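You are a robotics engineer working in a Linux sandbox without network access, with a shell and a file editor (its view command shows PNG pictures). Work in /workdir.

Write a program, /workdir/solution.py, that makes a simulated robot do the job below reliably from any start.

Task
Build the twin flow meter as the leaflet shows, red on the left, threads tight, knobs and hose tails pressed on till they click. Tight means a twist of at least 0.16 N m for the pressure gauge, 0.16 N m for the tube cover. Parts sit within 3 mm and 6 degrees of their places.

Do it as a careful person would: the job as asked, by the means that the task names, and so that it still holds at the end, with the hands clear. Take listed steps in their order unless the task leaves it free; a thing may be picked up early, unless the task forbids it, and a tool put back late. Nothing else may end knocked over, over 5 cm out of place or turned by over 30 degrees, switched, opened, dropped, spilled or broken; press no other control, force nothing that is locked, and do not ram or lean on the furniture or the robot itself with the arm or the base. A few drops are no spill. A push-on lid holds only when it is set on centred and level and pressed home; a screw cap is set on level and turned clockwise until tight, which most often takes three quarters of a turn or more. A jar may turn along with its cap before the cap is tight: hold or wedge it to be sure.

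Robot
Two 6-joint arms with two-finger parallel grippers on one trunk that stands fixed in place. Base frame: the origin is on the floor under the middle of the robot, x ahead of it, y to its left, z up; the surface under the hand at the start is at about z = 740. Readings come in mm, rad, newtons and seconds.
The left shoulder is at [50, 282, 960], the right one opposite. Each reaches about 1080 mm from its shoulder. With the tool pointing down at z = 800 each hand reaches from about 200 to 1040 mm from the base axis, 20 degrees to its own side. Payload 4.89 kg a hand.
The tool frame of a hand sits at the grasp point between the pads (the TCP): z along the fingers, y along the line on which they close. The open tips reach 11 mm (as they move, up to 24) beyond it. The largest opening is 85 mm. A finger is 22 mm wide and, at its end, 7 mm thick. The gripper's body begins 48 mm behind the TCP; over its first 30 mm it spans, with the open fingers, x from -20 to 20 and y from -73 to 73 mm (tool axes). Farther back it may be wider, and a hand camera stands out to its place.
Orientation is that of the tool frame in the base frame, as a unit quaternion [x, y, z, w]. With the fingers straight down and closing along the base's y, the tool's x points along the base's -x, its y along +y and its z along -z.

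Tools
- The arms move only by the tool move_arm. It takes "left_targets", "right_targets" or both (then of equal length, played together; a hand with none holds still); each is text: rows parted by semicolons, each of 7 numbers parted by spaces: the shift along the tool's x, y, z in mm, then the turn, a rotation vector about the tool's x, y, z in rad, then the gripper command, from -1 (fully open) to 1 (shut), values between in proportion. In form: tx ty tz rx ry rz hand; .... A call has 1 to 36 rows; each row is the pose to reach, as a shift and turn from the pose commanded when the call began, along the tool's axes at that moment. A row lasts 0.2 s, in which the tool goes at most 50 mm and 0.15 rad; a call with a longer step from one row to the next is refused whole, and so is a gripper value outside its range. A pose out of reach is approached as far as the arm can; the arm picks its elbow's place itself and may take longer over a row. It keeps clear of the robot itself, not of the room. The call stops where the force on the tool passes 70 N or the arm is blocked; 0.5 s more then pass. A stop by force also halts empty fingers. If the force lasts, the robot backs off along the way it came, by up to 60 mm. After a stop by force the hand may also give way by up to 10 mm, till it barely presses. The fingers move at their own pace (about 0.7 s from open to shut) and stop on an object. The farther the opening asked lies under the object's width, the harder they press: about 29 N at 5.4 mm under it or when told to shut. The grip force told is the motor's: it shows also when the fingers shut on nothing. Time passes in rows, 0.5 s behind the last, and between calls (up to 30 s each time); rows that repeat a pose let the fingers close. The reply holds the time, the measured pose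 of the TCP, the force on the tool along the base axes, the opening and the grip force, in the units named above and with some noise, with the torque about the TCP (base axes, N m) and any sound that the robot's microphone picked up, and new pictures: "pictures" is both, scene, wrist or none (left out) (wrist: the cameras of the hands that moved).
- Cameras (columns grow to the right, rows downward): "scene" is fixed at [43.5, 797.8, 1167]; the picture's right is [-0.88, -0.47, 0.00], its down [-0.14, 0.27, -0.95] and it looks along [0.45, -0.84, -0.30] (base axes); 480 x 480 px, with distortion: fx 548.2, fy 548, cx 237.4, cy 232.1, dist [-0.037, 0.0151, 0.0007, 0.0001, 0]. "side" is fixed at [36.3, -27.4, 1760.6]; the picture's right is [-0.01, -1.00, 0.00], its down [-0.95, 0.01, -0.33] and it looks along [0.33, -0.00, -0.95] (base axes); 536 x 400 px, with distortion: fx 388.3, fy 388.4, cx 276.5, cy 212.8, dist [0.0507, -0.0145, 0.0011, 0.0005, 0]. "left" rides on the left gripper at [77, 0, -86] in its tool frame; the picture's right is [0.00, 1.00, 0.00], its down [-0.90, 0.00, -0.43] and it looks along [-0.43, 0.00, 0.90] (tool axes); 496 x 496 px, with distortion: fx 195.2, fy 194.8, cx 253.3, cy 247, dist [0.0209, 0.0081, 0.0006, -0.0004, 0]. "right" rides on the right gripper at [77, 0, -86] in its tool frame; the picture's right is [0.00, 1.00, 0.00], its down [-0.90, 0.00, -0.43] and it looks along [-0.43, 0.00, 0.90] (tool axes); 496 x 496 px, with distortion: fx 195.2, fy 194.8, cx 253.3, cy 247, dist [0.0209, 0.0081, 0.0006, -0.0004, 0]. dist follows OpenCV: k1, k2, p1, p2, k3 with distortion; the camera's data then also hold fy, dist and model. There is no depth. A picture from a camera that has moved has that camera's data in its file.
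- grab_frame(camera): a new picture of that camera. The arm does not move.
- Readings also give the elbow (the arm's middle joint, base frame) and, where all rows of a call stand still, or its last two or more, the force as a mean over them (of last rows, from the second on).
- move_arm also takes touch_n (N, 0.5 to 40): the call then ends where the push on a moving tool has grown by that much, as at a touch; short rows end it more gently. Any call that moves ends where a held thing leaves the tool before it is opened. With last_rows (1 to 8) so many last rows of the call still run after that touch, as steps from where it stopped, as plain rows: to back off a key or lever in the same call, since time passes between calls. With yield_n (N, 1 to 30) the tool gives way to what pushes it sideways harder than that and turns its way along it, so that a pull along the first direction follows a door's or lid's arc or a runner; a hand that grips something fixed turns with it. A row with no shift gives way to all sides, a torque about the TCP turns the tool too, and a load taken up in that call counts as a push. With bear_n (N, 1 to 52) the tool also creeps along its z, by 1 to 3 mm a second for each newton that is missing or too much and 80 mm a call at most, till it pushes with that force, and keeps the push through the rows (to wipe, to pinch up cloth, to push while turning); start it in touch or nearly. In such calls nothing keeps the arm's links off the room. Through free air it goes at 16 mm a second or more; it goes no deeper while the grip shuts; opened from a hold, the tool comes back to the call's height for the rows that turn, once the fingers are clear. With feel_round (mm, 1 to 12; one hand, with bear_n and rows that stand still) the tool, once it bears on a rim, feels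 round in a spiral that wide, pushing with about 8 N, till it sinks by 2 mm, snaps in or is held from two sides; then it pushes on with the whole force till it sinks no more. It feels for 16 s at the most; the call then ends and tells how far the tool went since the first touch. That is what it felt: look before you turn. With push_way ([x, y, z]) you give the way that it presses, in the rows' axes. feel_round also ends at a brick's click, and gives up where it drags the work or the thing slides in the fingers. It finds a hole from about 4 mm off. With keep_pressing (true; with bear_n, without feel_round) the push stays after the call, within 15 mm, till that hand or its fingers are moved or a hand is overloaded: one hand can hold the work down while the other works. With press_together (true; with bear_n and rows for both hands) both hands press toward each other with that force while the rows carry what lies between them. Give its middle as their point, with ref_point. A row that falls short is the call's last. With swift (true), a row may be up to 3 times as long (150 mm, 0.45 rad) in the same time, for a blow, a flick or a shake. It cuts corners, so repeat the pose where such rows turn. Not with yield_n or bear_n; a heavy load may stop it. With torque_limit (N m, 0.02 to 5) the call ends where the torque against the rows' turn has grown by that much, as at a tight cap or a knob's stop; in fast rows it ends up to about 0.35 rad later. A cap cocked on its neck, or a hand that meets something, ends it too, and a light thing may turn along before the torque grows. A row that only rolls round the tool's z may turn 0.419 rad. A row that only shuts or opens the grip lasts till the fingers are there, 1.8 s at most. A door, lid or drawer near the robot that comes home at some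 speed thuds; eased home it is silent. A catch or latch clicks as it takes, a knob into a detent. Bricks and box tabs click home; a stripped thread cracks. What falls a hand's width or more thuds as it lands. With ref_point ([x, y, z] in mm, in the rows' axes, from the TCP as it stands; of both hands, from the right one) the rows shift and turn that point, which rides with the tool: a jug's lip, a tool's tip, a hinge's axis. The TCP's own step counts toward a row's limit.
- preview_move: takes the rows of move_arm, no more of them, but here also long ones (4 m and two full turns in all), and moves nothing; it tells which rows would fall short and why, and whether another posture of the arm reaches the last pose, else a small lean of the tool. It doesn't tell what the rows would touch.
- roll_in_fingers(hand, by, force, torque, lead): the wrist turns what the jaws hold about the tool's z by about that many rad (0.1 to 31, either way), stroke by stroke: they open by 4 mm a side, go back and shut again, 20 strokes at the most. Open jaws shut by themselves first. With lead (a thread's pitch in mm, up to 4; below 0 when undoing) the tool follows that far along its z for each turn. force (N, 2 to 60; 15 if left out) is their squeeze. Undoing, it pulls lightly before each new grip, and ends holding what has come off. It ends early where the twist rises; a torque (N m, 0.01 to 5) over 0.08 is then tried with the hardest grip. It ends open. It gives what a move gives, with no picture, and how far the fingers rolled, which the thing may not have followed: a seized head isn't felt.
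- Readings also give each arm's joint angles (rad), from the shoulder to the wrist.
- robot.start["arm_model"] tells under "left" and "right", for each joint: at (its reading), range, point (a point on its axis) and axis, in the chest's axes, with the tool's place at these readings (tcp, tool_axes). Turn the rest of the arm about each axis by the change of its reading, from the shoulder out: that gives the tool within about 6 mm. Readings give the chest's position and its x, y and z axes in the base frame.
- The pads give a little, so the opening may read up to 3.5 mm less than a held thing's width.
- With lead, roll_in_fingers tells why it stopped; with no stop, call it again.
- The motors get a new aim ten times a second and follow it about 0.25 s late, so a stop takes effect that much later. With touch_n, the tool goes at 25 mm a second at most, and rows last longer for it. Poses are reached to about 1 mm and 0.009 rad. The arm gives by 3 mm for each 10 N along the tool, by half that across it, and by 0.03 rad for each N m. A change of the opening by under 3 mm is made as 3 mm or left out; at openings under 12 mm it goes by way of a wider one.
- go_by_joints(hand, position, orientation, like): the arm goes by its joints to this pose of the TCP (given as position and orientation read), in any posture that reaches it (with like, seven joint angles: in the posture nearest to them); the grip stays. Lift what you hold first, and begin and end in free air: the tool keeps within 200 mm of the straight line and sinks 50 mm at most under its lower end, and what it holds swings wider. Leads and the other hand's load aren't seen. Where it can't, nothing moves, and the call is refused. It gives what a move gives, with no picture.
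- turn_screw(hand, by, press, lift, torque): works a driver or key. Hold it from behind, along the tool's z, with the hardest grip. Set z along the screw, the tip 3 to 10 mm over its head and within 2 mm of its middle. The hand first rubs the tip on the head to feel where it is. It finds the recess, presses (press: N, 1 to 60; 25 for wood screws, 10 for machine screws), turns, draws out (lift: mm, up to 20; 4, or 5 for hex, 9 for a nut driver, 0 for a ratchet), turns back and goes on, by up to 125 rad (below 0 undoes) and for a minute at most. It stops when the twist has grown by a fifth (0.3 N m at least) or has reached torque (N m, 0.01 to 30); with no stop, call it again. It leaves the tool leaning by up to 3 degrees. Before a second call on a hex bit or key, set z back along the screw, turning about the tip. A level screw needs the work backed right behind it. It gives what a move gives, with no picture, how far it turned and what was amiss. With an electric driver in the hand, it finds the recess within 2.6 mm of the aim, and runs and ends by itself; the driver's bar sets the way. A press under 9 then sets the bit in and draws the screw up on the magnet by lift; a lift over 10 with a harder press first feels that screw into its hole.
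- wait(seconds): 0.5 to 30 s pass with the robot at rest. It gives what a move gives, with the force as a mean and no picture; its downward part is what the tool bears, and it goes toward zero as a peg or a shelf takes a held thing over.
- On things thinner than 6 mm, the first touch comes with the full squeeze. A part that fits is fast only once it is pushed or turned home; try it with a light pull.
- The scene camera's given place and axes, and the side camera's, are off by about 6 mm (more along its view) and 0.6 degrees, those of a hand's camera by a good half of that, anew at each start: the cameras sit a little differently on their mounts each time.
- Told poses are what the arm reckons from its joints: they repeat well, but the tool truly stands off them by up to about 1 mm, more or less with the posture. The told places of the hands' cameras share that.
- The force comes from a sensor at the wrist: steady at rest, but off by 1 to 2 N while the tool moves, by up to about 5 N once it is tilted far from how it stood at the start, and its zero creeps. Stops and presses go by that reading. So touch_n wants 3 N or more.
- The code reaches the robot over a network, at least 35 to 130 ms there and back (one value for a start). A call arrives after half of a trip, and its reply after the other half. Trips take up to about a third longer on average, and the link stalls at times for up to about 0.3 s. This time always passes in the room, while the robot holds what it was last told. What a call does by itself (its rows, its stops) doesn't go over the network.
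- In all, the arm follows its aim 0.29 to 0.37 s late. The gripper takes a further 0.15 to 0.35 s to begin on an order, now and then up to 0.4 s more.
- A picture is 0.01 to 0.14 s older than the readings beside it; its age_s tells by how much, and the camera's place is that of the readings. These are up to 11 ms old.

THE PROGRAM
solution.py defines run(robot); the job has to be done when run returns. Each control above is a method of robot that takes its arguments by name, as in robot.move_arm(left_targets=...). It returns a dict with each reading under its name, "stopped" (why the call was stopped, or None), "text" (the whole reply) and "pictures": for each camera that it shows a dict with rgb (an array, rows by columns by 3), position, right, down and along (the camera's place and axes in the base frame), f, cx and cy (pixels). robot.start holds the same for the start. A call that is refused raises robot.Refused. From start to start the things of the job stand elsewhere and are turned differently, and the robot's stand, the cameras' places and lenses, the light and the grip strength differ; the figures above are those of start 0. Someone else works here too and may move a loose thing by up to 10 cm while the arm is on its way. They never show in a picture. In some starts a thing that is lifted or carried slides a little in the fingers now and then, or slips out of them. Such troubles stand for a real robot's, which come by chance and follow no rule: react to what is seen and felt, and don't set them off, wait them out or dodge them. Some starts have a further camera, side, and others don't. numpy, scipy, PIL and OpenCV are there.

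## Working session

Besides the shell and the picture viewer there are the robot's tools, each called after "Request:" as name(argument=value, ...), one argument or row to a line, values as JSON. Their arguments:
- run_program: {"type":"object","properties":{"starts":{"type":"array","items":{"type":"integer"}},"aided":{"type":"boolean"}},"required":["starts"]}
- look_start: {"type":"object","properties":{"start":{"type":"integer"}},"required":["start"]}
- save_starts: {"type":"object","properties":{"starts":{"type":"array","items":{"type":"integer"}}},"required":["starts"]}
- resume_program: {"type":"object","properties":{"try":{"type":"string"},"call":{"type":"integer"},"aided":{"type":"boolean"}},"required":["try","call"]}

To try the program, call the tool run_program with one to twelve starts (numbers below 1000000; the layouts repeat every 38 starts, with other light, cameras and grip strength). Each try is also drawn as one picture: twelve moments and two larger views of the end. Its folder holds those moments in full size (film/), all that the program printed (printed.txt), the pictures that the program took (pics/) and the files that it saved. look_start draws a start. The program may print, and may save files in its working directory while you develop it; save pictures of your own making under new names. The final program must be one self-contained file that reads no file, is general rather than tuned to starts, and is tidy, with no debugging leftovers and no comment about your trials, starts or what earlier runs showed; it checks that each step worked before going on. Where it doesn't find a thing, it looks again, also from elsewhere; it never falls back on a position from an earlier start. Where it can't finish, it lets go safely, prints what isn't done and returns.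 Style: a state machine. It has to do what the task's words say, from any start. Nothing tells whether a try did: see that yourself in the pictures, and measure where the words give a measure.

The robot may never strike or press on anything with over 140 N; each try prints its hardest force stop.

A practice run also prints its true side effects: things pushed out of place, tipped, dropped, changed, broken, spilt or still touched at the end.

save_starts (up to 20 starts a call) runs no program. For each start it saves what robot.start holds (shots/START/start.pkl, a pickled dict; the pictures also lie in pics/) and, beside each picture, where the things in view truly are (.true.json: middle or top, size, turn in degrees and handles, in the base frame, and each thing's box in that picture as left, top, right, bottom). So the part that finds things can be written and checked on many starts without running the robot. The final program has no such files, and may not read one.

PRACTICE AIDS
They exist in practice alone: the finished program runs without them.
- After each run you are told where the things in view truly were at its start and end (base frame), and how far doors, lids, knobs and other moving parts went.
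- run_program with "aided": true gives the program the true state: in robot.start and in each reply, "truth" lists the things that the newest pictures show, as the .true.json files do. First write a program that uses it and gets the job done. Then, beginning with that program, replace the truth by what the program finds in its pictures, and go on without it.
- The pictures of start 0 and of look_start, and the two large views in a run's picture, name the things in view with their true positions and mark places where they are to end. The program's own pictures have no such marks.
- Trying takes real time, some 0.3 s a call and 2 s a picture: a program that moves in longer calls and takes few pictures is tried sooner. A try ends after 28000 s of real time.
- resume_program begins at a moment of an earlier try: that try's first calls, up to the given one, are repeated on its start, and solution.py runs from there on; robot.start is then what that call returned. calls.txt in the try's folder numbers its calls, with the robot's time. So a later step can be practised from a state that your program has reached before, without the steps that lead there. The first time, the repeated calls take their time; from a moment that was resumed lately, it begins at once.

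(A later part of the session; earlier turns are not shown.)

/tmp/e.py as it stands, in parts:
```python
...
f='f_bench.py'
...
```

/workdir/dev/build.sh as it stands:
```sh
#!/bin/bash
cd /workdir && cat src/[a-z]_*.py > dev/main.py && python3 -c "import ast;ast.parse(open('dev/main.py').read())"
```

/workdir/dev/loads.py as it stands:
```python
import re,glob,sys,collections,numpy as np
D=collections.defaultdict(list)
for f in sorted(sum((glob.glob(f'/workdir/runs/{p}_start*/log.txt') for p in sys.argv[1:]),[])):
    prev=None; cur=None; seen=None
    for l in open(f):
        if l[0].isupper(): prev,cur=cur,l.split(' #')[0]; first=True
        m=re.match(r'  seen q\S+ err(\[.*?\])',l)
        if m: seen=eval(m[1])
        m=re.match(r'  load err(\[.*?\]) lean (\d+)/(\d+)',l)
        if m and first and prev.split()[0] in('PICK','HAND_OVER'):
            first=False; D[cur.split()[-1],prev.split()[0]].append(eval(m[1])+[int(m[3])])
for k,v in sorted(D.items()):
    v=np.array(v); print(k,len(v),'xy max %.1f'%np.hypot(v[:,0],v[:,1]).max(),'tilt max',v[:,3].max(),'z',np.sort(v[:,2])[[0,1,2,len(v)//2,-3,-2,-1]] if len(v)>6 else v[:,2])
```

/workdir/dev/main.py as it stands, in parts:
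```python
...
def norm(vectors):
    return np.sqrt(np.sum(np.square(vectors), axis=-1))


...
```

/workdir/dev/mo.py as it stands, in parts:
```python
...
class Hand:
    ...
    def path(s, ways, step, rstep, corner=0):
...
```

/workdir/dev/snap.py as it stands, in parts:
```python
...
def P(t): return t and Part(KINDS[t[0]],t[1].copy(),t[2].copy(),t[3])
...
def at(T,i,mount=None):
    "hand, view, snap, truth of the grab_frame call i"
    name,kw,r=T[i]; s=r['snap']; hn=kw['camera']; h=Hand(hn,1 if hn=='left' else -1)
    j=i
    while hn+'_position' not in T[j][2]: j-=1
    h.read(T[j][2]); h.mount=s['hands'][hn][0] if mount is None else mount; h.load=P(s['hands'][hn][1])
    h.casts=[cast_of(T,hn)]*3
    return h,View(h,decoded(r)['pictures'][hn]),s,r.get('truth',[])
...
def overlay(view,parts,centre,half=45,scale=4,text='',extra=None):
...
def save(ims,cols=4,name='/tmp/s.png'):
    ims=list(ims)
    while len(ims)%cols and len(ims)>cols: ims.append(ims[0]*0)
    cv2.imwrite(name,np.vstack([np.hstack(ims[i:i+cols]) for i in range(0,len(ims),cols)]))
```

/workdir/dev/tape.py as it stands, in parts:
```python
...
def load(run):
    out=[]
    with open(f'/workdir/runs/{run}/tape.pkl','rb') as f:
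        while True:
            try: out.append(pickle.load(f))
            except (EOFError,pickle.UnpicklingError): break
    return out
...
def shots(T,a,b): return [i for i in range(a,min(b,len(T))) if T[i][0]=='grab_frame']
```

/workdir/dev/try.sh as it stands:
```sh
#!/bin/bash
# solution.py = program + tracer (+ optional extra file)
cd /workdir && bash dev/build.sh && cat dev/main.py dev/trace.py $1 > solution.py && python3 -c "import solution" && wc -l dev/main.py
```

```bash
cd /workdir && ls runs/003_start0/pics runs/004_start0/pics runs/009_start121/pics | tr '\n' ' '; python3 - <<'E'
import cv2,glob,numpy as np
fs=sorted(glob.glob('/workdir/runs/003_start0/pics/*left.png'))+sorted(glob.glob('/workdir/runs/004_start0/pics/*left.png'))
ims=[cv2.putText(cv2.resize(cv2.imread(f)[:376],(248,188)),f.split('/')[-3][:3]+f.split('/')[-1][:3],(3,14),0,.5,(255,0,255),1) for f in fs]
while len(ims)%6: ims.append(ims[0]*0)
cv2.imwrite('/tmp/s.png',np.vstack([np.hstack(ims[i:i+6]) for i in range(0,len(ims),6)]))
E
```

```text
runs/003_start0/pics: 000_left.json 000_left.png 000_right.json 000_right.png 000_scene.json 000_scene.png 000_side.json 000_side.png 005_left.json 005_left.png 009_left.json 009_left.png 011_left.json 011_left.png 013_left.json 013_left.png 016_left.json 016_left.png 018_left.json 018_left.png 020_left.json 020_left.png 023_left.json 023_left.png 025_left.json 025_left.png 027_left.json 027_left.png 030_left.json 030_left.png 032_left.json 032_left.png 034_left.json 034_left.png 036_left.json 036_left.png  runs/004_start0/pics: 000_left.json 000_left.png 000_right.json 000_right.png 000_scene.json 000_scene.png 000_side.json 000_side.png 006_left.json 006_left.png 009_left.json 009_left.png 013_left.json 013_left.png 016_left.json 016_left.png 020_left.json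 020_left.png 023_left.json 023_left.png 027_left.json 027_left.png 031_left.json 031_left.png 034_left.json 034_left.png 039_left.json 039_left.png 042_left.json 042_left.png 046_left.json 046_left.png 049_left.json 049_left.png 053_left.json 053_left.png 056_left.json 056_left.png 059_left.json 059_left.png 063_left.json 063_left.png 066_left.json 066_left.png 070_left.json 070_left.png 073_left.json 073_left.png 080_left.json 080_left.png 083_left.json 083_left.png 089_left.json 089_left.png 093_left.json 093_left.png 099_left.json 099_left.png 103_left.json 103_left.png  runs/009_start121/pics: 000_left.json 000_left.png 000_right.json 000_right.png 000_scene.json 000_scene.png 000_side.json 000_side.png 010_left.json 010_left.png 011_right.json 011_right.png 013_left.json 013_left.png 030_left.json 030_left.png 031_right.json 031_right.png 033_left.json 033_left.png 049_left.json 049_left.png 050_right.json 050_right.png 052_left.json 052_left.png 069_left.json 069_left.png 070_right.json 070_right.png 072_left.json 072_left.png 089_left.json 089_left.png 090_right.json 090_right.png 092_left.json 092_left.png 108_left.json 108_left.png 109_right.json 109_right.png 111_left.json 111_left.png 127_left.json 127_left.png 128_right.json 128_right.png 130_left.json 130_left.png 
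```

View /tmp/s.png

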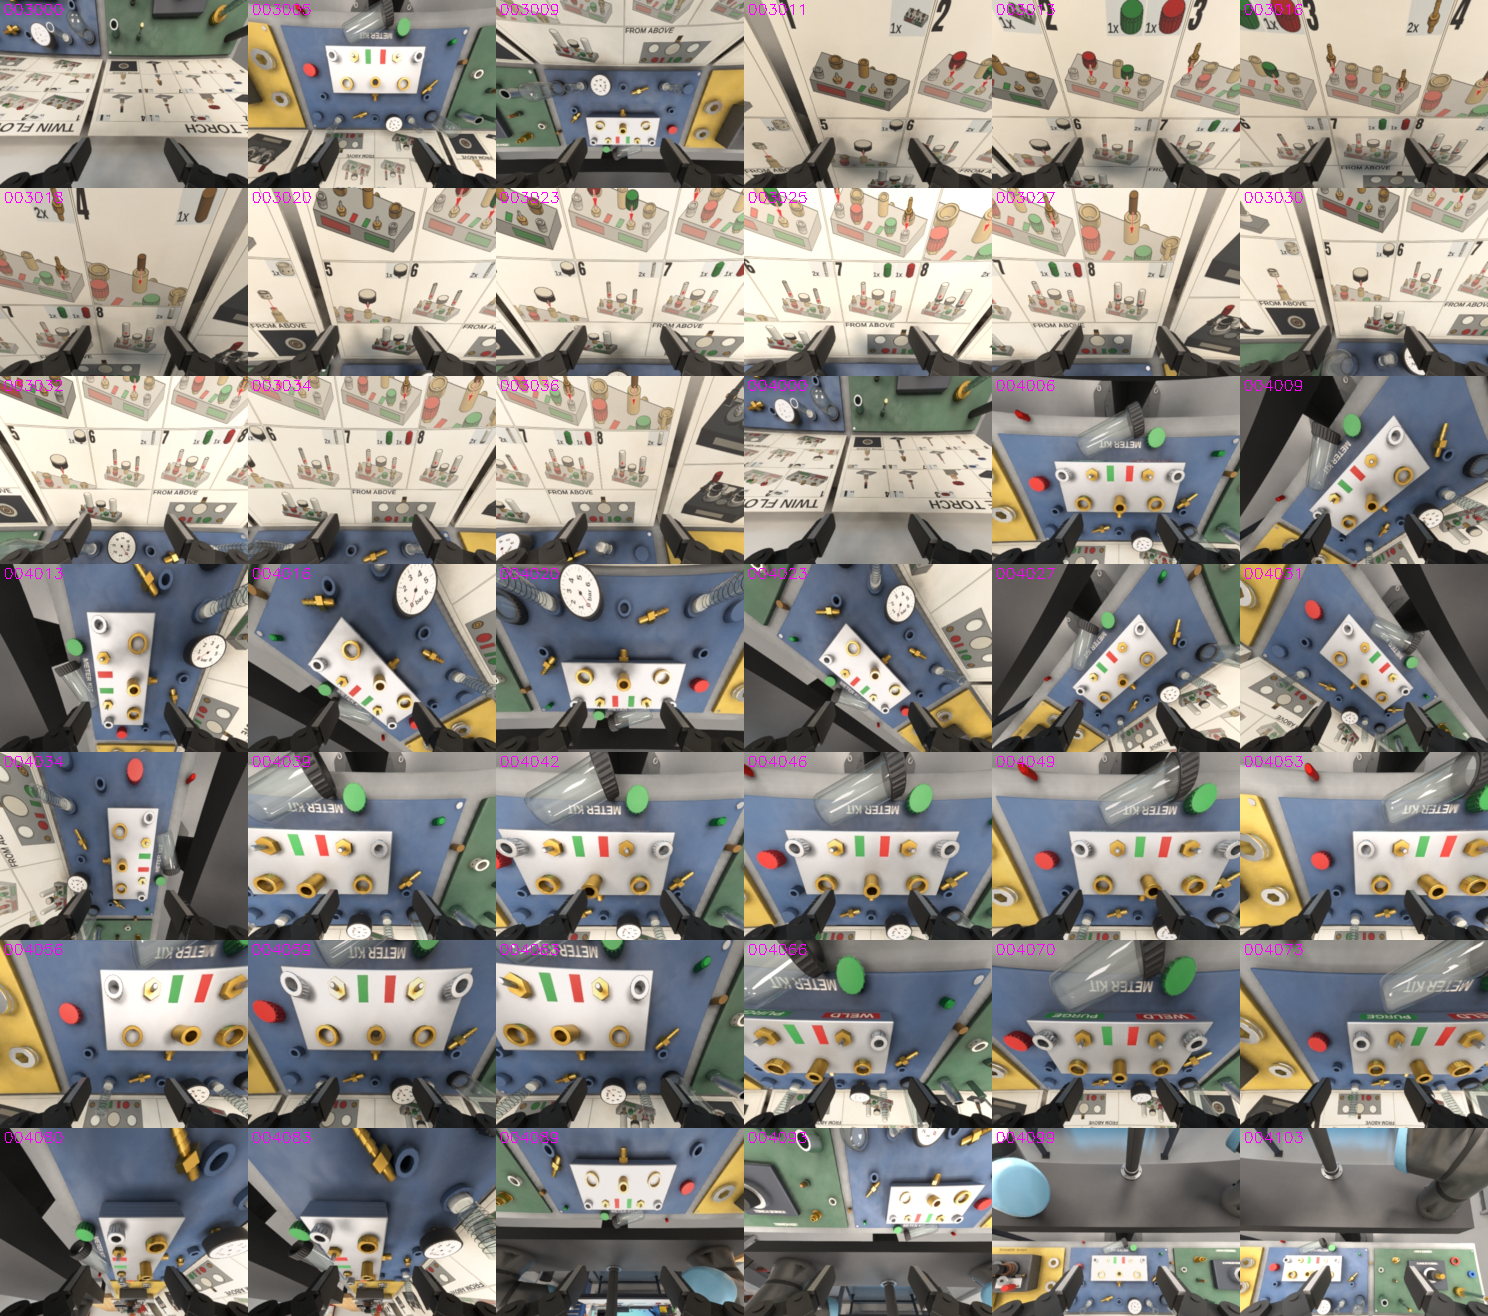

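```bash
cd /workdir && python3 - <<'E'
import cv2,glob,numpy as np
def big(f,x,y,h=35,s=6): return cv2.resize(cv2.imread(f)[y-h:y+h,x-h:x+h],None,fx=s,fy=s,interpolation=cv2.INTER_CUBIC)
a=[big('runs/003_start0/pics/025_left.png',303,165),big('runs/003_start0/pics/027_left.png',130,165),big('runs/003_start0/pics/034_left.png',310,130)]
cv2.imwrite('/tmp/a.png',np.hstack(a))
fs=sorted(glob.glob('runs/009_start121/pics/*.png'))[4:]
ims=[cv2.putText(cv2.resize(cv2.imread(f)[:376],(248,188)),f.split('/')[-1][:5],(3,14),0,.5,(255,0,255),1) for f in fs]
while len(ims)%6: ims.append(ims[0]*0)
cv2.imwrite('/tmp/s.png',np.vstack([np.hstack(ims[i:i+6]) for i in range(0,len(ims),6)]))
E
```

```text
(no output)
```

View /tmp/a.png

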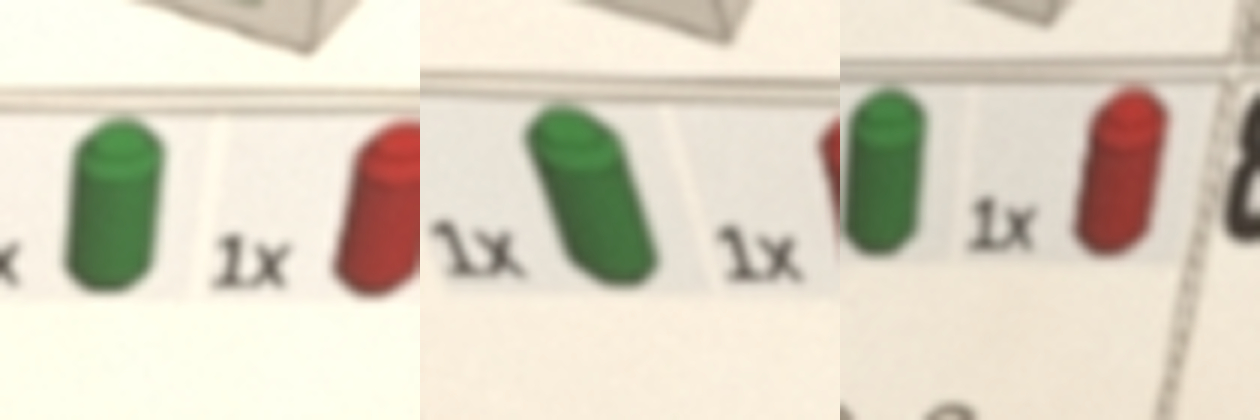

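View /tmp/s.png

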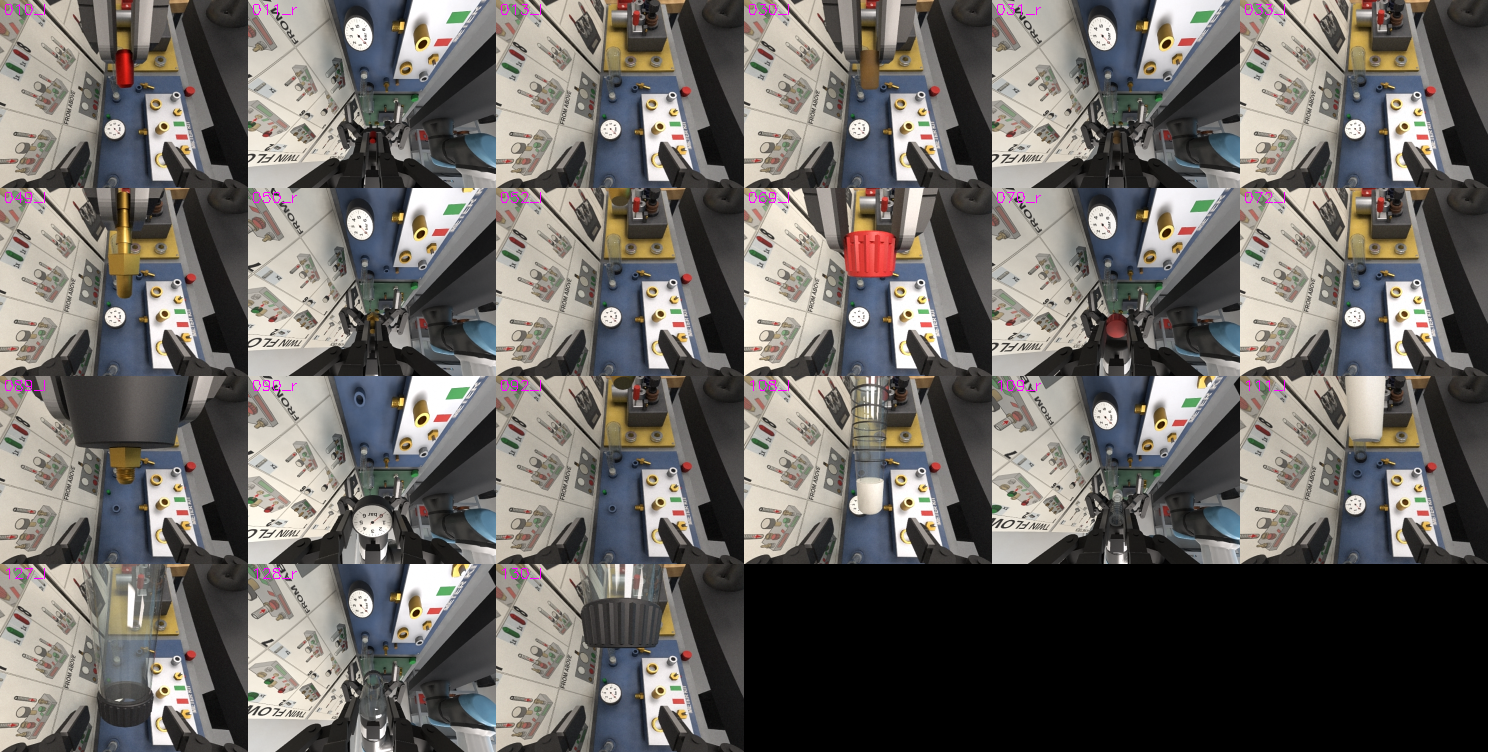

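```bash
cd /workdir && python3 - <<'E'
import cv2,glob,numpy as np,sys
sys.path.insert(0,'dev')
from snap import *
def big(f,x,y,h=55,s=4): return cv2.resize(cv2.imread(f)[y-h:y+h,x-h:x+h],None,fx=s,fy=s,interpolation=cv2.INTER_CUBIC)
a=[big('runs/009_start121/pics/010_left.png',250,135),big('runs/009_start121/pics/030_left.png',250,135)]
# closest views of lying floats
for run in ['016_start177','016_start179','014_start99','013_start67','014_start95','014_start108']:
    T=load(run); best=None
    for i in shots(T,0,9999):
        s=T[i][2].get('snap')
        if s and s['state']=='INSPECT' and s['part'] and 'float' in s['part'][0] and P(s['part']).lean>45:
            h,v,s,tr=at(T,i); p=P(s['part']); d=norm(v.place-p.middle)
            if best is None or d<best[0]: best=(d,v,p)
    if best: print(run,best[0]); a.append(overlay(best[1],[],best[2].middle,half=20,scale=11,text=run))
save(a,3)
E
```

```text
016_start177 164.55832040836395
016_start179 160.5979645177186
014_start99 172.56477474620954
014_start108 171.84207472588622
```

View /tmp/s.png

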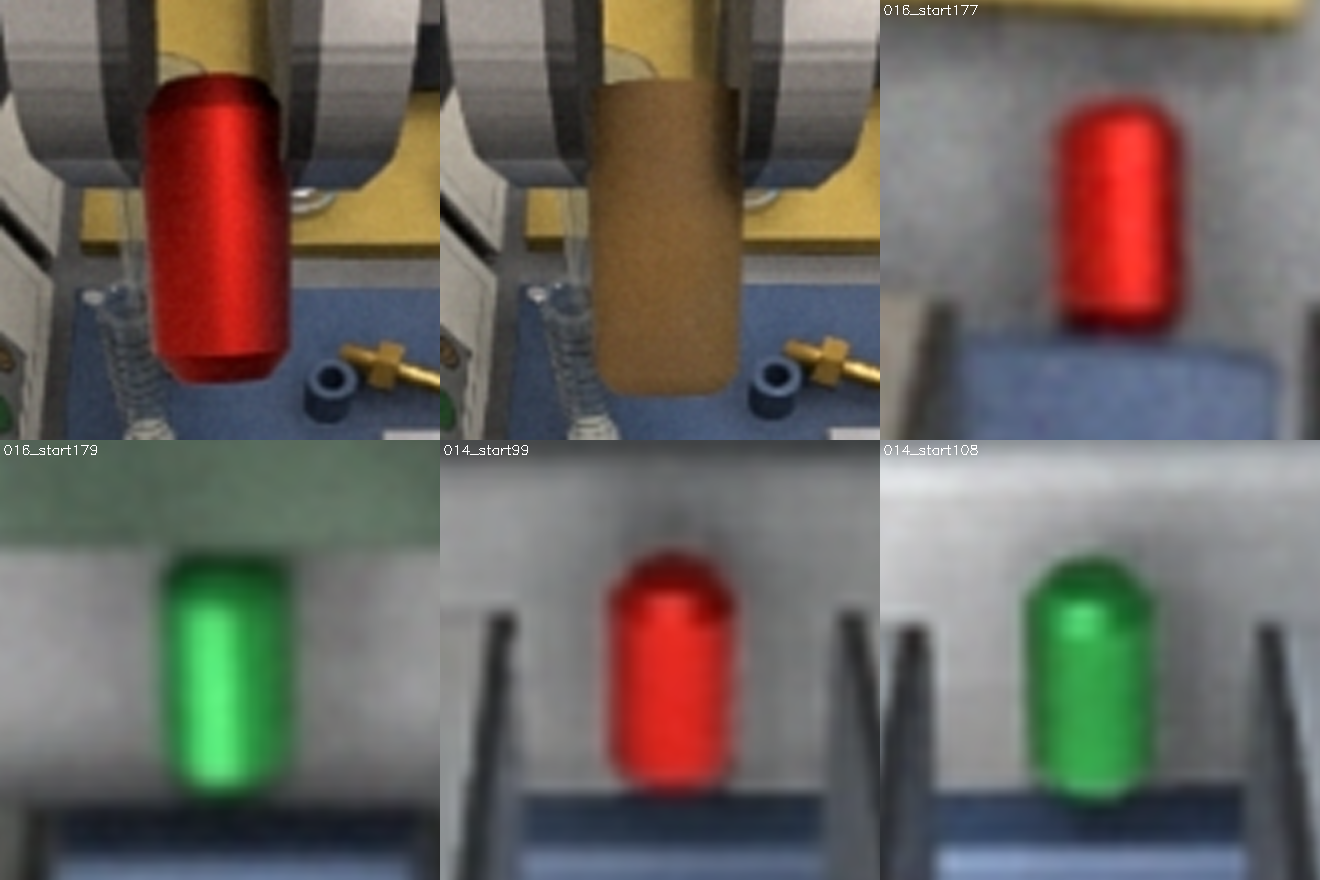

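```bash
cd /workdir && bash dev/try.sh
```

```text
2014 dev/main.py
```

Request:
run_program(
  starts=[196,198,199,200,201,204,207,215,219,222],
  aided=true,
)

```text
start 196: the program ran to its end; ended at 636 s after 445 calls; force stops 0; side effects: none; picture: runs/017_start196/film.png
truly, at the start (base frame, mm): sintered filter middle [388.0, -262.0, 759.0], turned -164.0 degrees; flow tube middle [448.0, 10.0, 792.0], turned -90.0 degrees; red float middle [221.0, -76.0, 749.0], turned -135.0 degrees; flow tube middle [448.0, -210.0, 792.0], turned -90.0 degrees; green float middle [332.0, 118.0, 749.0], turned -157.0 degrees; pressure gauge middle [427.0, -84.0, 768.0], turned 15.0 degrees; tube cover middle [268.0, 164.0, 769.0], turned 44.0 degrees; red valve knob middle [224.0, -189.0, 754.0], turned 82.0 degrees; hose tail middle [402.0, 63.0, 758.0], turned 100.0 degrees; tube cover middle [304.0, -275.0, 769.0], turned -43.0 degrees; green valve knob middle [314.0, 49.0, 759.0], turned 134.0 degrees; hose tail middle [434.0, -319.0, 754.0], turned -16.0 degrees; light wall switch middle [686.0, 20.0, 1148.0], turned to 8.0 degrees (shut -8.0, open 8.0); wire drive leaflet middle [592.0, -535.0, 873.0], turned -90.0 degrees; room light switch middle [686.0, 220.0, 1148.0], turned to 8.0 degrees (shut -8.0, open 8.0); flow meter leaflet middle [592.0, -100.0, 873.0], turned -90.0 degrees
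truly, at the end (base frame, mm): flow tube middle [345.0, -167.0, 828.0], turned -105.0 degrees; flow tube middle [345.0, -36.0, 828.0], turned -60.0 degrees; green float middle [346.0, -167.0, 817.0], turned 136.0 degrees; pressure gauge middle [341.0, -102.0, 827.0], turned 20.0 degrees; tube cover middle [345.0, -36.0, 838.0], turned 113.0 degrees; red valve knob middle [293.0, -56.0, 803.0], turned 127.0 degrees; hose tail middle [293.0, -189.0, 811.0], turned 89.0 degrees; tube cover middle [345.0, -168.0, 838.0], turned 97.0 degrees; green valve knob middle [293.0, -146.0, 803.0], turned 119.0 degrees; hose tail middle [293.0, -13.0, 811.0], turned -149.0 degrees; retaining knob middle [323.0, -473.0, 836.0], turned -90.0 degrees; torch neck middle [400.0, 450.0, 805.0], turned -90.0 degrees; rusty drive roll middle [323.0, -473.0, 815.0], turned -90.0 degrees; neck sleeve middle [445.0, 510.0, 784.0], turned -90.0 degrees; retaining knob middle [323.0, -557.0, 836.0], turned -90.0 degrees; wire drive leaflet middle [592.0, -535.0, 873.0], turned -90.0 degrees
truly, parts that move: light wall switch turns from -8 (shut) to 8 (open) degrees: 8 at the start, 8 to 8 on the way, 8 at the end; room light switch turns from -8 (shut) to 8 (open) degrees: 8 at the start, 8 to 8 on the way, 8 at the end
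The flow meter is built.

start 198: the program ran to its end; ended at 696 s after 499 calls; force stops 0; side effects: none; picture: runs/017_start198/film.png
truly, at the start (base frame, mm): sintered filter middle [337.0, -216.0, 745.0], turned -2.0 degrees; flow tube middle [548.0, 110.0, 792.0], turned -90.0 degrees; red float middle [517.0, 51.0, 759.0], turned -169.0 degrees; flow tube middle [548.0, -110.0, 792.0], turned -90.0 degrees; green float middle [505.0, 319.0, 759.0], turned -52.0 degrees; pressure gauge middle [540.0, -36.0, 771.0], turned -145.0 degrees; tube cover middle [488.0, 198.0, 769.0], turned -66.0 degrees; red valve knob middle [339.0, -118.0, 759.0], turned -90.0 degrees; hose tail middle [465.0, 127.0, 758.0], turned 7.0 degrees; tube cover middle [558.0, -202.0, 769.0], turned 48.0 degrees; green valve knob middle [312.0, 245.0, 753.0], turned 71.0 degrees; hose tail middle [469.0, -170.0, 758.0], turned 8.0 degrees; wire drive leaflet middle [692.0, -435.0, 873.0], turned -90.0 degrees; retaining knob middle [423.0, -373.0, 836.0], turned -90.0 degrees; rusty drive roll middle [423.0, -373.0, 815.0], turned -90.0 degrees; new drive roll middle [490.0, -261.0, 757.0], turned -56.0 degrees
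truly, at the end (base frame, mm): sintered filter middle [440.0, -1.0, 795.0], turned 100.0 degrees; flow tube middle [443.0, -66.0, 828.0], turned -105.0 degrees; red float middle [444.0, 66.0, 817.0], turned 169.0 degrees; flow tube middle [445.0, 66.0, 828.0], turned -75.0 degrees; green float middle [443.0, -67.0, 817.0], turned -75.0 degrees; pressure gauge middle [440.0, 0.0, 827.0], turned -124.0 degrees; tube cover middle [443.0, -66.0, 838.0], turned 99.0 degrees; red valve knob middle [392.0, 45.0, 803.0], turned -30.0 degrees; hose tail middle [391.0, -88.0, 811.0], turned -123.0 degrees; tube cover middle [444.0, 66.0, 838.0], turned -97.0 degrees; green valve knob middle [391.0, -45.0, 803.0], turned 133.0 degrees; hose tail middle [393.0, 88.0, 811.0], turned -105.0 degrees; retaining knob middle [423.0, -457.0, 836.0], turned -90.0 degrees; retaining knob middle [423.0, -373.0, 836.0], turned -90.0 degrees; torch leaflet middle [692.0, 435.0, 873.0], turned -90.0 degrees; wire drive leaflet middle [692.0, -435.0, 873.0], turned -90.0 degrees
The flow meter is built.

start 199: the program ran to its end; ended at 308 s after 265 calls; force stops 11, the hardest at 70 N; side effects: none; picture: runs/017_start199/film.png
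truly, at the start (base frame, mm): sintered filter middle [440.0, -166.0, 745.0], turned 3.0 degrees; flow tube middle [598.0, 160.0, 792.0], turned -90.0 degrees; red float middle [433.0, -107.0, 759.0], turned 34.0 degrees; flow tube middle [598.0, -60.0, 792.0], turned -90.0 degrees; green float middle [371.0, 52.0, 749.0], turned 9.0 degrees; pressure gauge middle [594.0, 13.0, 771.0], turned 115.0 degrees; tube cover middle [412.0, 232.0, 768.0], turned -111.0 degrees; red valve knob middle [490.0, -90.0, 759.0], turned 0.0 degrees; hose tail middle [526.0, 251.0, 758.0], turned 53.0 degrees; tube cover middle [590.0, -125.0, 801.0], turned -90.0 degrees; green valve knob middle [476.0, 193.0, 759.0], turned 177.0 degrees; hose tail middle [530.0, -93.0, 775.0], turned -90.0 degrees; room light switch middle [836.0, 370.0, 1148.0], turned to 8.0 degrees (shut -8.0, open 8.0); retaining knob middle [473.0, -323.0, 836.0], turned -90.0 degrees; light wall switch middle [836.0, 170.0, 1148.0], turned to 8.0 degrees (shut -8.0, open 8.0); rusty drive roll middle [473.0, -323.0, 815.0], turned -90.0 degrees
truly, at the end (base frame, mm): sintered filter middle [440.0, -166.0, 745.0], turned 3.0 degrees; flow tube middle [598.0, 160.0, 792.0], turned -90.0 degrees; red float middle [433.0, -107.0, 759.0], turned 34.0 degrees; flow tube middle [598.0, -60.0, 792.0], turned -90.0 degrees; green float middle [371.0, 52.0, 749.0], turned 9.0 degrees; pressure gauge middle [594.0, 13.0, 771.0], turned 115.0 degrees; tube cover middle [412.0, 232.0, 768.0], turned -111.0 degrees; red valve knob middle [442.0, 95.0, 803.0], turned 2.0 degrees; hose tail middle [442.0, -38.0, 811.0], turned 106.0 degrees; tube cover middle [590.0, -125.0, 801.0], turned -90.0 degrees; green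 valve knob middle [442.0, 5.0, 803.0], turned 141.0 degrees; hose tail middle [442.0, 138.0, 811.0], turned -74.0 degrees; retaining knob middle [473.0, -407.0, 836.0], turned -90.0 degrees; wire liner middle [590.0, 380.0, 794.0], turned -90.0 degrees; torch leaflet middle [742.0, 485.0, 873.0], turned -90.0 degrees; burnt drive roll middle [473.0, -407.0, 815.0], turned -90.0 degrees
truly, parts that move: room light switch turns from -8 (shut) to 8 (open) degrees: 8 at the start, 8 to 8 on the way, 8 at the end; light wall switch turns from -8 (shut) to 8 (open) degrees: 8 at the start, 8 to 8 on the way, 8 at the end
inspect: stopped in row 6 (right hand): the force on the tool passed its limit at 70 N (the readings are from after the stop); the commanded pose is now the measured one
inspect: stopped in row 6 (right hand): the force on the tool passed its limit at 70 N (the readings are from after the stop); the commanded pose is now the measured one
inspect: stopped in row 6 (right hand): the force on the tool passed its limit at 70 N (the readings are from after the stop); the commanded pose is now the measured one
inspect: stopped in row 6 (right hand): the force on the tool passed its limit at 70 N (the readings are from after the stop); the commanded pose is now the measured one
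inspect: stopped in row 6 (right hand): the force on the tool passed its limit at 70 N (the readings are from after the stop); the commanded pose is now the measured one
inspect: stopped in row 6 (right hand): the force on the tool passed its limit at 70 N (the readings are from after the stop); the commanded pose is now the measured one
inspect: stopped in row 6 (right hand): the force on the tool passed its limit at 70 N (the readings are from after the stop); the commanded pose is now the measured one
inspect: stopped in row 6 (right hand): the force on the tool passed its limit at 70 N (the readings are from after the stop); the commanded pose is now the measured one
inspect: stopped in row 6 (right hand): the force on the tool passed its limit at 70 N (the readings are from after the stop); the commanded pose is now the measured one
inspect: stopped in row 6 (right hand): the force on the tool passed its limit at 70 N (the readings are from after the stop); the commanded pose is now the measured one
inspect: stopped in row 6 (right hand): the force on the tool passed its limit at 70 N (the readings are from after the stop); the commanded pose is now the measured one
Not done: filter, gauge, left flow tube, right flow tube, left red float, right green float, left tube cover, right tube cover

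start 200: the program ran to its end; ended at 654 s after 477 calls; force stops 0; side effects: none; picture: runs/017_start200/film.png
truly, at the start (base frame, mm): sintered filter middle [278.0, 6.0, 749.0], turned -28.0 degrees; flow tube middle [498.0, 160.0, 792.0], turned -90.0 degrees; red float middle [510.0, -167.0, 745.0], turned -2.0 degrees; flow tube middle [498.0, -60.0, 792.0], turned -90.0 degrees; green float middle [265.0, 45.0, 745.0], turned 92.0 degrees; pressure gauge middle [495.0, 50.0, 775.0], turned -90.0 degrees; tube cover middle [349.0, 204.0, 769.0], turned -38.0 degrees; red valve knob middle [323.0, -92.0, 759.0], turned -179.0 degrees; hose tail middle [422.0, 267.0, 754.0], turned -170.0 degrees; tube cover middle [385.0, -142.0, 769.0], turned 0.0 degrees; green valve knob middle [287.0, 287.0, 759.0], turned -123.0 degrees; hose tail middle [430.0, -93.0, 775.0], turned -90.0 degrees; room light switch middle [736.0, 370.0, 1148.0], turned to 8.0 degrees (shut -8.0, open 8.0); retaining knob middle [373.0, -323.0, 836.0], turned -90.0 degrees; torch leaflet middle [642.0, 485.0, 873.0], turned -90.0 degrees; wire liner middle [490.0, 380.0, 794.0], turned -90.0 degrees
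truly, at the end (base frame, mm): sintered filter middle [389.0, 51.0, 795.0], turned -10.0 degrees; flow tube middle [392.0, -16.0, 828.0], turned -121.0 degrees; red float middle [393.0, 116.0, 817.0], turned 39.0 degrees; flow tube middle [394.0, 116.0, 828.0], turned -76.0 degrees; green float middle [392.0, -15.0, 817.0], turned 40.0 degrees; pressure gauge middle [390.0, 50.0, 827.0], turned -79.0 degrees; tube cover middle [395.0, 116.0, 838.0], turned 136.0 degrees; red valve knob middle [342.0, 95.0, 803.0], turned -162.0 degrees; hose tail middle [341.0, -38.0, 811.0], turned 71.0 degrees; tube cover middle [393.0, -16.0, 838.0], turned -105.0 degrees; green valve knob middle [341.0, 5.0, 803.0], turned -155.0 degrees; hose tail middle [343.0, 138.0, 811.0], turned -62.0 degrees; retaining knob middle [373.0, -407.0, 836.0], turned -90.0 degrees; wire liner middle [490.0, 380.0, 794.0], turned -90.0 degrees; torch leaflet middle [642.0, 485.0, 873.0], turned -90.0 degrees; burnt drive roll middle [373.0, -407.0, 815.0], turned -90.0 degrees
truly, parts that move: room light switch turns from -8 (shut) to 8 (open) degrees: 8 at the start, 8 to 8 on the way, 8 at the end
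The flow meter is built.

start 201: the program ran to its end; ended at 647 s after 493 calls; force stops 0; side effects: none; picture: runs/017_start201/film.png
truly, at the start (base frame, mm): sintered filter middle [274.0, 90.0, 759.0], turned -22.0 degrees; flow tube middle [448.0, 60.0, 792.0], turned -90.0 degrees; red float middle [251.0, -62.0, 759.0], turned 128.0 degrees; flow tube middle [448.0, -160.0, 792.0], turned -90.0 degrees; green float middle [412.0, 13.0, 759.0], turned -166.0 degrees; pressure gauge middle [427.0, -71.0, 768.0], turned -61.0 degrees; tube cover middle [440.0, 125.0, 801.0], turned -90.0 degrees; red valve knob middle [291.0, -204.0, 759.0], turned -74.0 degrees; hose tail middle [329.0, 115.0, 758.0], turned -40.0 degrees; tube cover middle [440.0, -225.0, 801.0], turned -90.0 degrees; green valve knob middle [221.0, 147.0, 749.0], turned -30.0 degrees; hose tail middle [352.0, -210.0, 758.0], turned -81.0 degrees; light wall switch middle [686.0, 70.0, 1148.0], turned to 8.0 degrees (shut -8.0, open 8.0); room light switch middle [686.0, 270.0, 1148.0], turned to 8.0 degrees (shut -8.0, open 8.0); wire drive leaflet middle [592.0, -485.0, 873.0], turned -90.0 degrees; flow meter leaflet middle [592.0, -50.0, 873.0], turned -90.0 degrees
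truly, at the end (base frame, mm): sintered filter middle [340.0, -50.0, 795.0], turned -30.0 degrees; flow tube middle [344.0, -116.0, 828.0], turned -108.0 degrees; red float middle [344.0, 16.0, 817.0], turned 165.0 degrees; flow tube middle [344.0, 16.0, 828.0], turned -60.0 degrees; green float middle [346.0, -116.0, 817.0], turned -180.0 degrees; pressure gauge middle [340.0, -50.0, 827.0], turned -27.0 degrees; tube cover middle [344.0, -116.0, 838.0], turned -106.0 degrees; red valve knob middle [292.0, -5.0, 803.0], turned -74.0 degrees; hose tail middle [292.0, 38.0, 811.0], turned 120.0 degrees; tube cover middle [344.0, 16.0, 838.0], turned -45.0 degrees; green valve knob middle [292.0, -95.0, 803.0], turned -75.0 degrees; hose tail middle [292.0, -138.0, 811.0], turned -14.0 degrees; retaining knob middle [323.0, -423.0, 836.0], turned -90.0 degrees; retaining knob middle [323.0, -507.0, 836.0], turned -90.0 degrees; wire drive leaflet middle [592.0, -485.0, 873.0], turned -90.0 degrees; rusty drive roll middle [323.0, -423.0, 815.0], turned -90.0 degrees
truly, parts that move: light wall switch turns from -8 (shut) to 8 (open) degrees: 8 at the start, 8 to 8 on the way, 8 at the end; room light switch turns from -8 (shut) to 8 (open) degrees: 8 at the start, 8 to 8 on the way, 8 at the end
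hand_over: the part slipped out of the fingers
The flow meter is built.

start 204: the program ran to its end; ended at 769 s after 600 calls; force stops 0; side effects: none; picture: runs/017_start204/film.png
truly, at the start (base frame, mm): sintered filter middle [409.0, 217.0, 745.0], turned 174.0 degrees; flow tube middle [448.0, 110.0, 792.0], turned -90.0 degrees; red float middle [392.0, -155.0, 759.0], turned 58.0 degrees; flow tube middle [448.0, -110.0, 792.0], turned -90.0 degrees; green float middle [467.0, 215.0, 749.0], turned 150.0 degrees; pressure gauge middle [445.0, 0.0, 775.0], turned -90.0 degrees; tube cover middle [440.0, 175.0, 801.0], turned -90.0 degrees; red valve knob middle [224.0, -83.0, 754.0], turned -146.0 degrees; hose tail middle [380.0, 170.0, 758.0], turned 28.0 degrees; tube cover middle [264.0, -162.0, 769.0], turned 163.0 degrees; green valve knob middle [223.0, 144.0, 754.0], turned 144.0 degrees; hose tail middle [413.0, -97.0, 758.0], turned -63.0 degrees; light wall switch middle [686.0, 120.0, 1148.0], turned to 8.0 degrees (shut -8.0, open 8.0); wire liner middle [440.0, 330.0, 794.0], turned -90.0 degrees; torch leaflet middle [592.0, 435.0, 873.0], turned -90.0 degrees; push-on nozzle middle [430.0, 260.0, 780.0], turned -90.0 degrees
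truly, at the end (base frame, mm): sintered filter middle [341.0, 0.0, 795.0], turned 160.0 degrees; flow tube middle [344.0, -66.0, 828.0], turned -121.0 degrees; red float middle [346.0, 66.0, 817.0], turned 76.0 degrees; flow tube middle [346.0, 65.0, 828.0], turned -76.0 degrees; green float middle [345.0, -66.0, 817.0], turned 117.0 degrees; pressure gauge middle [341.0, 0.0, 827.0], turned -80.0 degrees; tube cover middle [345.0, 66.0, 838.0], turned -95.0 degrees; red valve knob middle [293.0, 45.0, 803.0], turned -104.0 degrees; hose tail middle [292.0, -88.0, 811.0], turned 115.0 degrees; tube cover middle [344.0, -66.0, 838.0], turned -109.0 degrees; green valve knob middle [292.0, -45.0, 803.0], turned 110.0 degrees; hose tail middle [293.0, 88.0, 811.0], turned 119.0 degrees; retaining knob middle [323.0, -457.0, 836.0], turned -90.0 degrees; retaining knob middle [323.0, -373.0, 836.0], turned -90.0 degrees; torch leaflet middle [592.0, 435.0, 873.0], turned -90.0 degrees; wire drive leaflet middle [592.0, -435.0, 873.0], turned -90.0 degrees
truly, parts that move: light wall switch turns from -8 (shut) to 8 (open) degrees: 8 at the start, 8 to 8 on the way, 8 at the end
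pick: the fingers did not shut on the red float
pick: the fingers did not shut on the red float
The flow meter is built.

start 207: the program ran to its end; ended at 647 s after 515 calls; force stops 0; side effects: none; picture: runs/017_start207/film.png
truly, at the start (base frame, mm): sintered filter middle [438.0, -203.0, 759.0], turned 48.0 degrees; flow tube middle [598.0, 60.0, 792.0], turned -90.0 degrees; red float middle [511.0, -216.0, 759.0], turned 12.0 degrees; flow tube middle [598.0, -160.0, 792.0], turned -90.0 degrees; green float middle [615.0, 181.0, 759.0], turned -58.0 degrees; pressure gauge middle [588.0, -91.0, 771.0], turned 96.0 degrees; tube cover middle [530.0, 166.0, 769.0], turned -89.0 degrees; red valve knob middle [391.0, -115.0, 759.0], turned -154.0 degrees; hose tail middle [530.0, 93.0, 775.0], turned -90.0 degrees; tube cover middle [590.0, -225.0, 801.0], turned -90.0 degrees; green valve knob middle [365.0, 58.0, 753.0], turned 81.0 degrees; hose tail middle [563.0, -158.0, 758.0], turned 56.0 degrees; retaining knob middle [473.0, -423.0, 836.0], turned -90.0 degrees; retaining knob middle [473.0, -507.0, 836.0], turned -90.0 degrees; rusty drive roll middle [473.0, -423.0, 815.0], turned -90.0 degrees; burnt drive roll middle [473.0, -507.0, 815.0], turned -90.0 degrees
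truly, at the end (base frame, mm): sintered filter middle [489.0, -51.0, 795.0], turned 65.0 degrees; flow tube middle [492.0, -117.0, 828.0], turned -105.0 degrees; red float middle [495.0, 16.0, 817.0], turned 54.0 degrees; flow tube middle [495.0, 15.0, 828.0], turned -75.0 degrees; green float middle [492.0, -116.0, 817.0], turned -100.0 degrees; pressure gauge middle [490.0, -51.0, 827.0], turned 120.0 degrees; tube cover middle [493.0, -117.0, 838.0], turned 93.0 degrees; red valve knob middle [443.0, -5.0, 803.0], turned -155.0 degrees; hose tail middle [443.0, 38.0, 811.0], turned -106.0 degrees; tube cover middle [495.0, 15.0, 838.0], turned -36.0 degrees; green valve knob middle [441.0, -95.0, 803.0], turned -127.0 degrees; hose tail middle [441.0, -138.0, 811.0], turned -120.0 degrees; retaining knob middle [473.0, -423.0, 836.0], turned -90.0 degrees; retaining knob middle [473.0, -507.0, 836.0], turned -90.0 degrees; wire drive leaflet middle [742.0, -485.0, 873.0], turned -90.0 degrees; rusty drive roll middle [473.0, -423.0, 815.0], turned -90.0 degrees
inspect: the filter is not where it was
The flow meter is built.

start 215: the program ran to its end; ended at 660 s after 489 calls; force stops 0; side effects: none; picture: runs/017_start215/film.png
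truly, at the start (base frame, mm): sintered filter middle [268.0, -146.0, 749.0], turned -94.0 degrees; flow tube middle [498.0, 110.0, 792.0], turned -90.0 degrees; red float middle [298.0, -214.0, 745.0], turned -174.0 degrees; flow tube middle [498.0, -110.0, 792.0], turned -90.0 degrees; green float middle [385.0, 130.0, 759.0], turned 74.0 degrees; pressure gauge middle [495.0, 0.0, 775.0], turned -90.0 degrees; tube cover middle [490.0, 175.0, 801.0], turned -90.0 degrees; red valve knob middle [383.0, -160.0, 759.0], turned -99.0 degrees; hose tail middle [430.0, 143.0, 775.0], turned -90.0 degrees; tube cover middle [458.0, -190.0, 768.0], turned 174.0 degrees; green valve knob middle [368.0, 199.0, 759.0], turned 78.0 degrees; hose tail middle [466.0, -61.0, 758.0], turned -57.0 degrees; room light switch middle [736.0, 320.0, 1148.0], turned to 8.0 degrees (shut -8.0, open 8.0); light wall switch middle [736.0, 120.0, 1148.0], turned to 8.0 degrees (shut -8.0, open 8.0); wire drive leaflet middle [642.0, -435.0, 873.0], turned -90.0 degrees; torch leaflet middle [642.0, 435.0, 873.0], turned -90.0 degrees
truly, at the end (base frame, mm): flow tube middle [394.0, -65.0, 828.0], turned -105.0 degrees; red float middle [394.0, 66.0, 817.0], turned -18.0 degrees; flow tube middle [394.0, 67.0, 828.0], turned -75.0 degrees; green float middle [394.0, -66.0, 817.0], turned 61.0 degrees; pressure gauge middle [390.0, 1.0, 827.0], turned -78.0 degrees; tube cover middle [394.0, 67.0, 838.0], turned -97.0 degrees; red valve knob middle [342.0, 46.0, 803.0], turned -79.0 degrees; hose tail middle [342.0, 89.0, 811.0], turned -105.0 degrees; tube cover middle [394.0, -65.0, 838.0], turned -125.0 degrees; green valve knob middle [342.0, -44.0, 803.0], turned 48.0 degrees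; hose tail middle [342.0, -87.0, 811.0], turned 112.0 degrees; retaining knob middle [373.0, -457.0, 836.0], turned -90.0 degrees; retaining knob middle [373.0, -373.0, 836.0], turned -90.0 degrees; torch leaflet middle [642.0, 435.0, 873.0], turned -90.0 degrees; wire drive leaflet middle [642.0, -435.0, 873.0], turned -90.0 degrees; burnt drive roll middle [373.0, -457.0, 815.0], turned -90.0 degrees
truly, parts that move: room light switch turns from -8 (shut) to 8 (open) degrees: 8 at the start, 8 to 8 on the way, 8 at the end; light wall switch turns from -8 (shut) to 8 (open) degrees: 8 at the start, 8 to 8 on the way, 8 at the end
pick: the fingers met something on the way in
pick: the fingers met something on the way in
pick: the fingers met something on the way in
The flow meter is built.

start 219: the program ran to its end; ended at 692 s after 493 calls; force stops 0; side effects: none; picture: runs/017_start219/film.png
truly, at the start (base frame, mm): sintered filter middle [293.0, 174.0, 749.0], turned 69.0 degrees; flow tube middle [448.0, 60.0, 792.0], turned -90.0 degrees; red float middle [221.0, -29.0, 749.0], turned 69.0 degrees; flow tube middle [448.0, -160.0, 792.0], turned -90.0 degrees; green float middle [398.0, 168.0, 745.0], turned 3.0 degrees; pressure gauge middle [441.0, -75.0, 771.0], turned -134.0 degrees; tube cover middle [440.0, 125.0, 801.0], turned -90.0 degrees; red valve knob middle [352.0, -197.0, 759.0], turned 118.0 degrees; hose tail middle [333.0, 96.0, 758.0], turned -85.0 degrees; tube cover middle [234.0, -138.0, 768.0], turned 119.0 degrees; green valve knob middle [241.0, 170.0, 754.0], turned -54.0 degrees; hose tail middle [425.0, -190.0, 758.0], turned -28.0 degrees; room light switch middle [686.0, 270.0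, 1148.0], turned to 8.0 degrees (shut -8.0, open 8.0); light wall switch middle [686.0, 70.0, 1148.0], turned to 8.0 degrees (shut -8.0, open 8.0); wire drive leaflet middle [592.0, -485.0, 873.0], turned -90.0 degrees; wire liner middle [440.0, 280.0, 794.0], turned -90.0 degrees
truly, at the end (base frame, mm): sintered filter middle [340.0, -50.0, 795.0], turned 71.0 degrees; flow tube middle [344.0, -116.0, 828.0], turned -105.0 degrees; red float middle [345.0, 16.0, 817.0], turned 106.0 degrees; flow tube middle [345.0, 15.0, 828.0], turned -60.0 degrees; green float middle [344.0, -115.0, 817.0], turned -14.0 degrees; pressure gauge middle [340.0, -50.0, 827.0], turned -111.0 degrees; tube cover middle [345.0, 16.0, 838.0], turned -81.0 degrees; red valve knob middle [293.0, -5.0, 803.0], turned 177.0 degrees; hose tail middle [293.0, 38.0, 811.0], turned 121.0 degrees; tube cover middle [344.0, -116.0, 838.0], turned -114.0 degrees; green valve knob middle [292.0, -95.0, 803.0], turned -61.0 degrees; hose tail middle [292.0, -138.0, 811.0], turned -136.0 degrees; retaining knob middle [323.0, -423.0, 836.0], turned -90.0 degrees; retaining knob middle [323.0, -507.0, 836.0], turned -90.0 degrees; wire drive leaflet middle [592.0, -485.0, 873.0], turned -90.0 degrees; rusty drive roll middle [323.0, -423.0, 815.0], turned -90.0 degrees
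truly, parts that move: room light switch turns from -8 (shut) to 8 (open) degrees: 8 at the start, 8 to 8 on the way, 8 at the end; light wall switch turns from -8 (shut) to 8 (open) degrees: 8 at the start, 8 to 8 on the way, 8 at the end
The flow meter is built.

start 222: the program ran to its end; ended at 744 s after 553 calls; force stops 0; side effects: none; picture: runs/017_start222/film.png
truly, at the start (base frame, mm): sintered filter middle [323.0, -125.0, 745.0], turned 94.0 degrees; flow tube middle [548.0, 160.0, 792.0], turned -90.0 degrees; red float middle [453.0, -142.0, 759.0], turned 89.0 degrees; flow tube middle [548.0, -60.0, 792.0], turned -90.0 degrees; green float middle [322.0, 160.0, 745.0], turned 89.0 degrees; pressure gauge middle [545.0, 79.0, 771.0], turned 47.0 degrees; tube cover middle [335.0, 268.0, 763.0], turned -90.0 degrees; red valve knob middle [323.0, 1.0, 754.0], turned 58.0 degrees; hose tail middle [460.0, 297.0, 758.0], turned 116.0 degrees; tube cover middle [550.0, -164.0, 769.0], turned -127.0 degrees; green valve knob middle [415.0, 220.0, 759.0], turned 17.0 degrees; hose tail middle [441.0, -97.0, 758.0], turned 4.0 degrees; light wall switch middle [786.0, 170.0, 1148.0], turned to 8.0 degrees (shut -8.0, open 8.0); room light switch middle [786.0, 370.0, 1148.0], turned to 8.0 degrees (shut -8.0, open 8.0); wire liner middle [540.0, 380.0, 794.0], turned -90.0 degrees; push-on nozzle middle [530.0, 310.0, 780.0], turned -90.0 degrees
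truly, at the end (base frame, mm): sintered filter middle [439.0, 49.0, 795.0], turned -100.0 degrees; flow tube middle [444.0, 116.0, 828.0], turned -90.0 degrees; red float middle [443.0, 116.0, 817.0], turned 114.0 degrees; flow tube middle [443.0, -17.0, 828.0], turned -90.0 degrees; green float middle [442.0, -16.0, 817.0], turned -9.0 degrees; pressure gauge middle [439.0, 50.0, 827.0], turned 41.0 degrees; tube cover middle [444.0, 116.0, 838.0], turned -170.0 degrees; red valve knob middle [391.0, 95.0, 803.0], turned 59.0 degrees; hose tail middle [391.0, -38.0, 811.0], turned -120.0 degrees; tube cover middle [443.0, -16.0, 838.0], turned -95.0 degrees; green valve knob middle [391.0, 5.0, 803.0], turned -13.0 degrees; hose tail middle [392.0, 138.0, 811.0], turned -90.0 degrees; retaining knob middle [423.0, -407.0, 836.0], turned -90.0 degrees; wire liner middle [540.0, 380.0, 794.0], turned -90.0 degrees; torch leaflet middle [692.0, 485.0, 873.0], turned -90.0 degrees; burnt drive roll middle [423.0, -407.0, 815.0], turned -90.0 degrees
truly, parts that move: light wall switch turns from -8 (shut) to 8 (open) degrees: 8 at the start, 8 to 8 on the way, 8 at the end; room light switch turns from -8 (shut) to 8 (open) degrees: 8 at the start, 8 to 8 on the way, 8 at the end
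inspect: the hose tail is not where it was
The flow meter is built.
```

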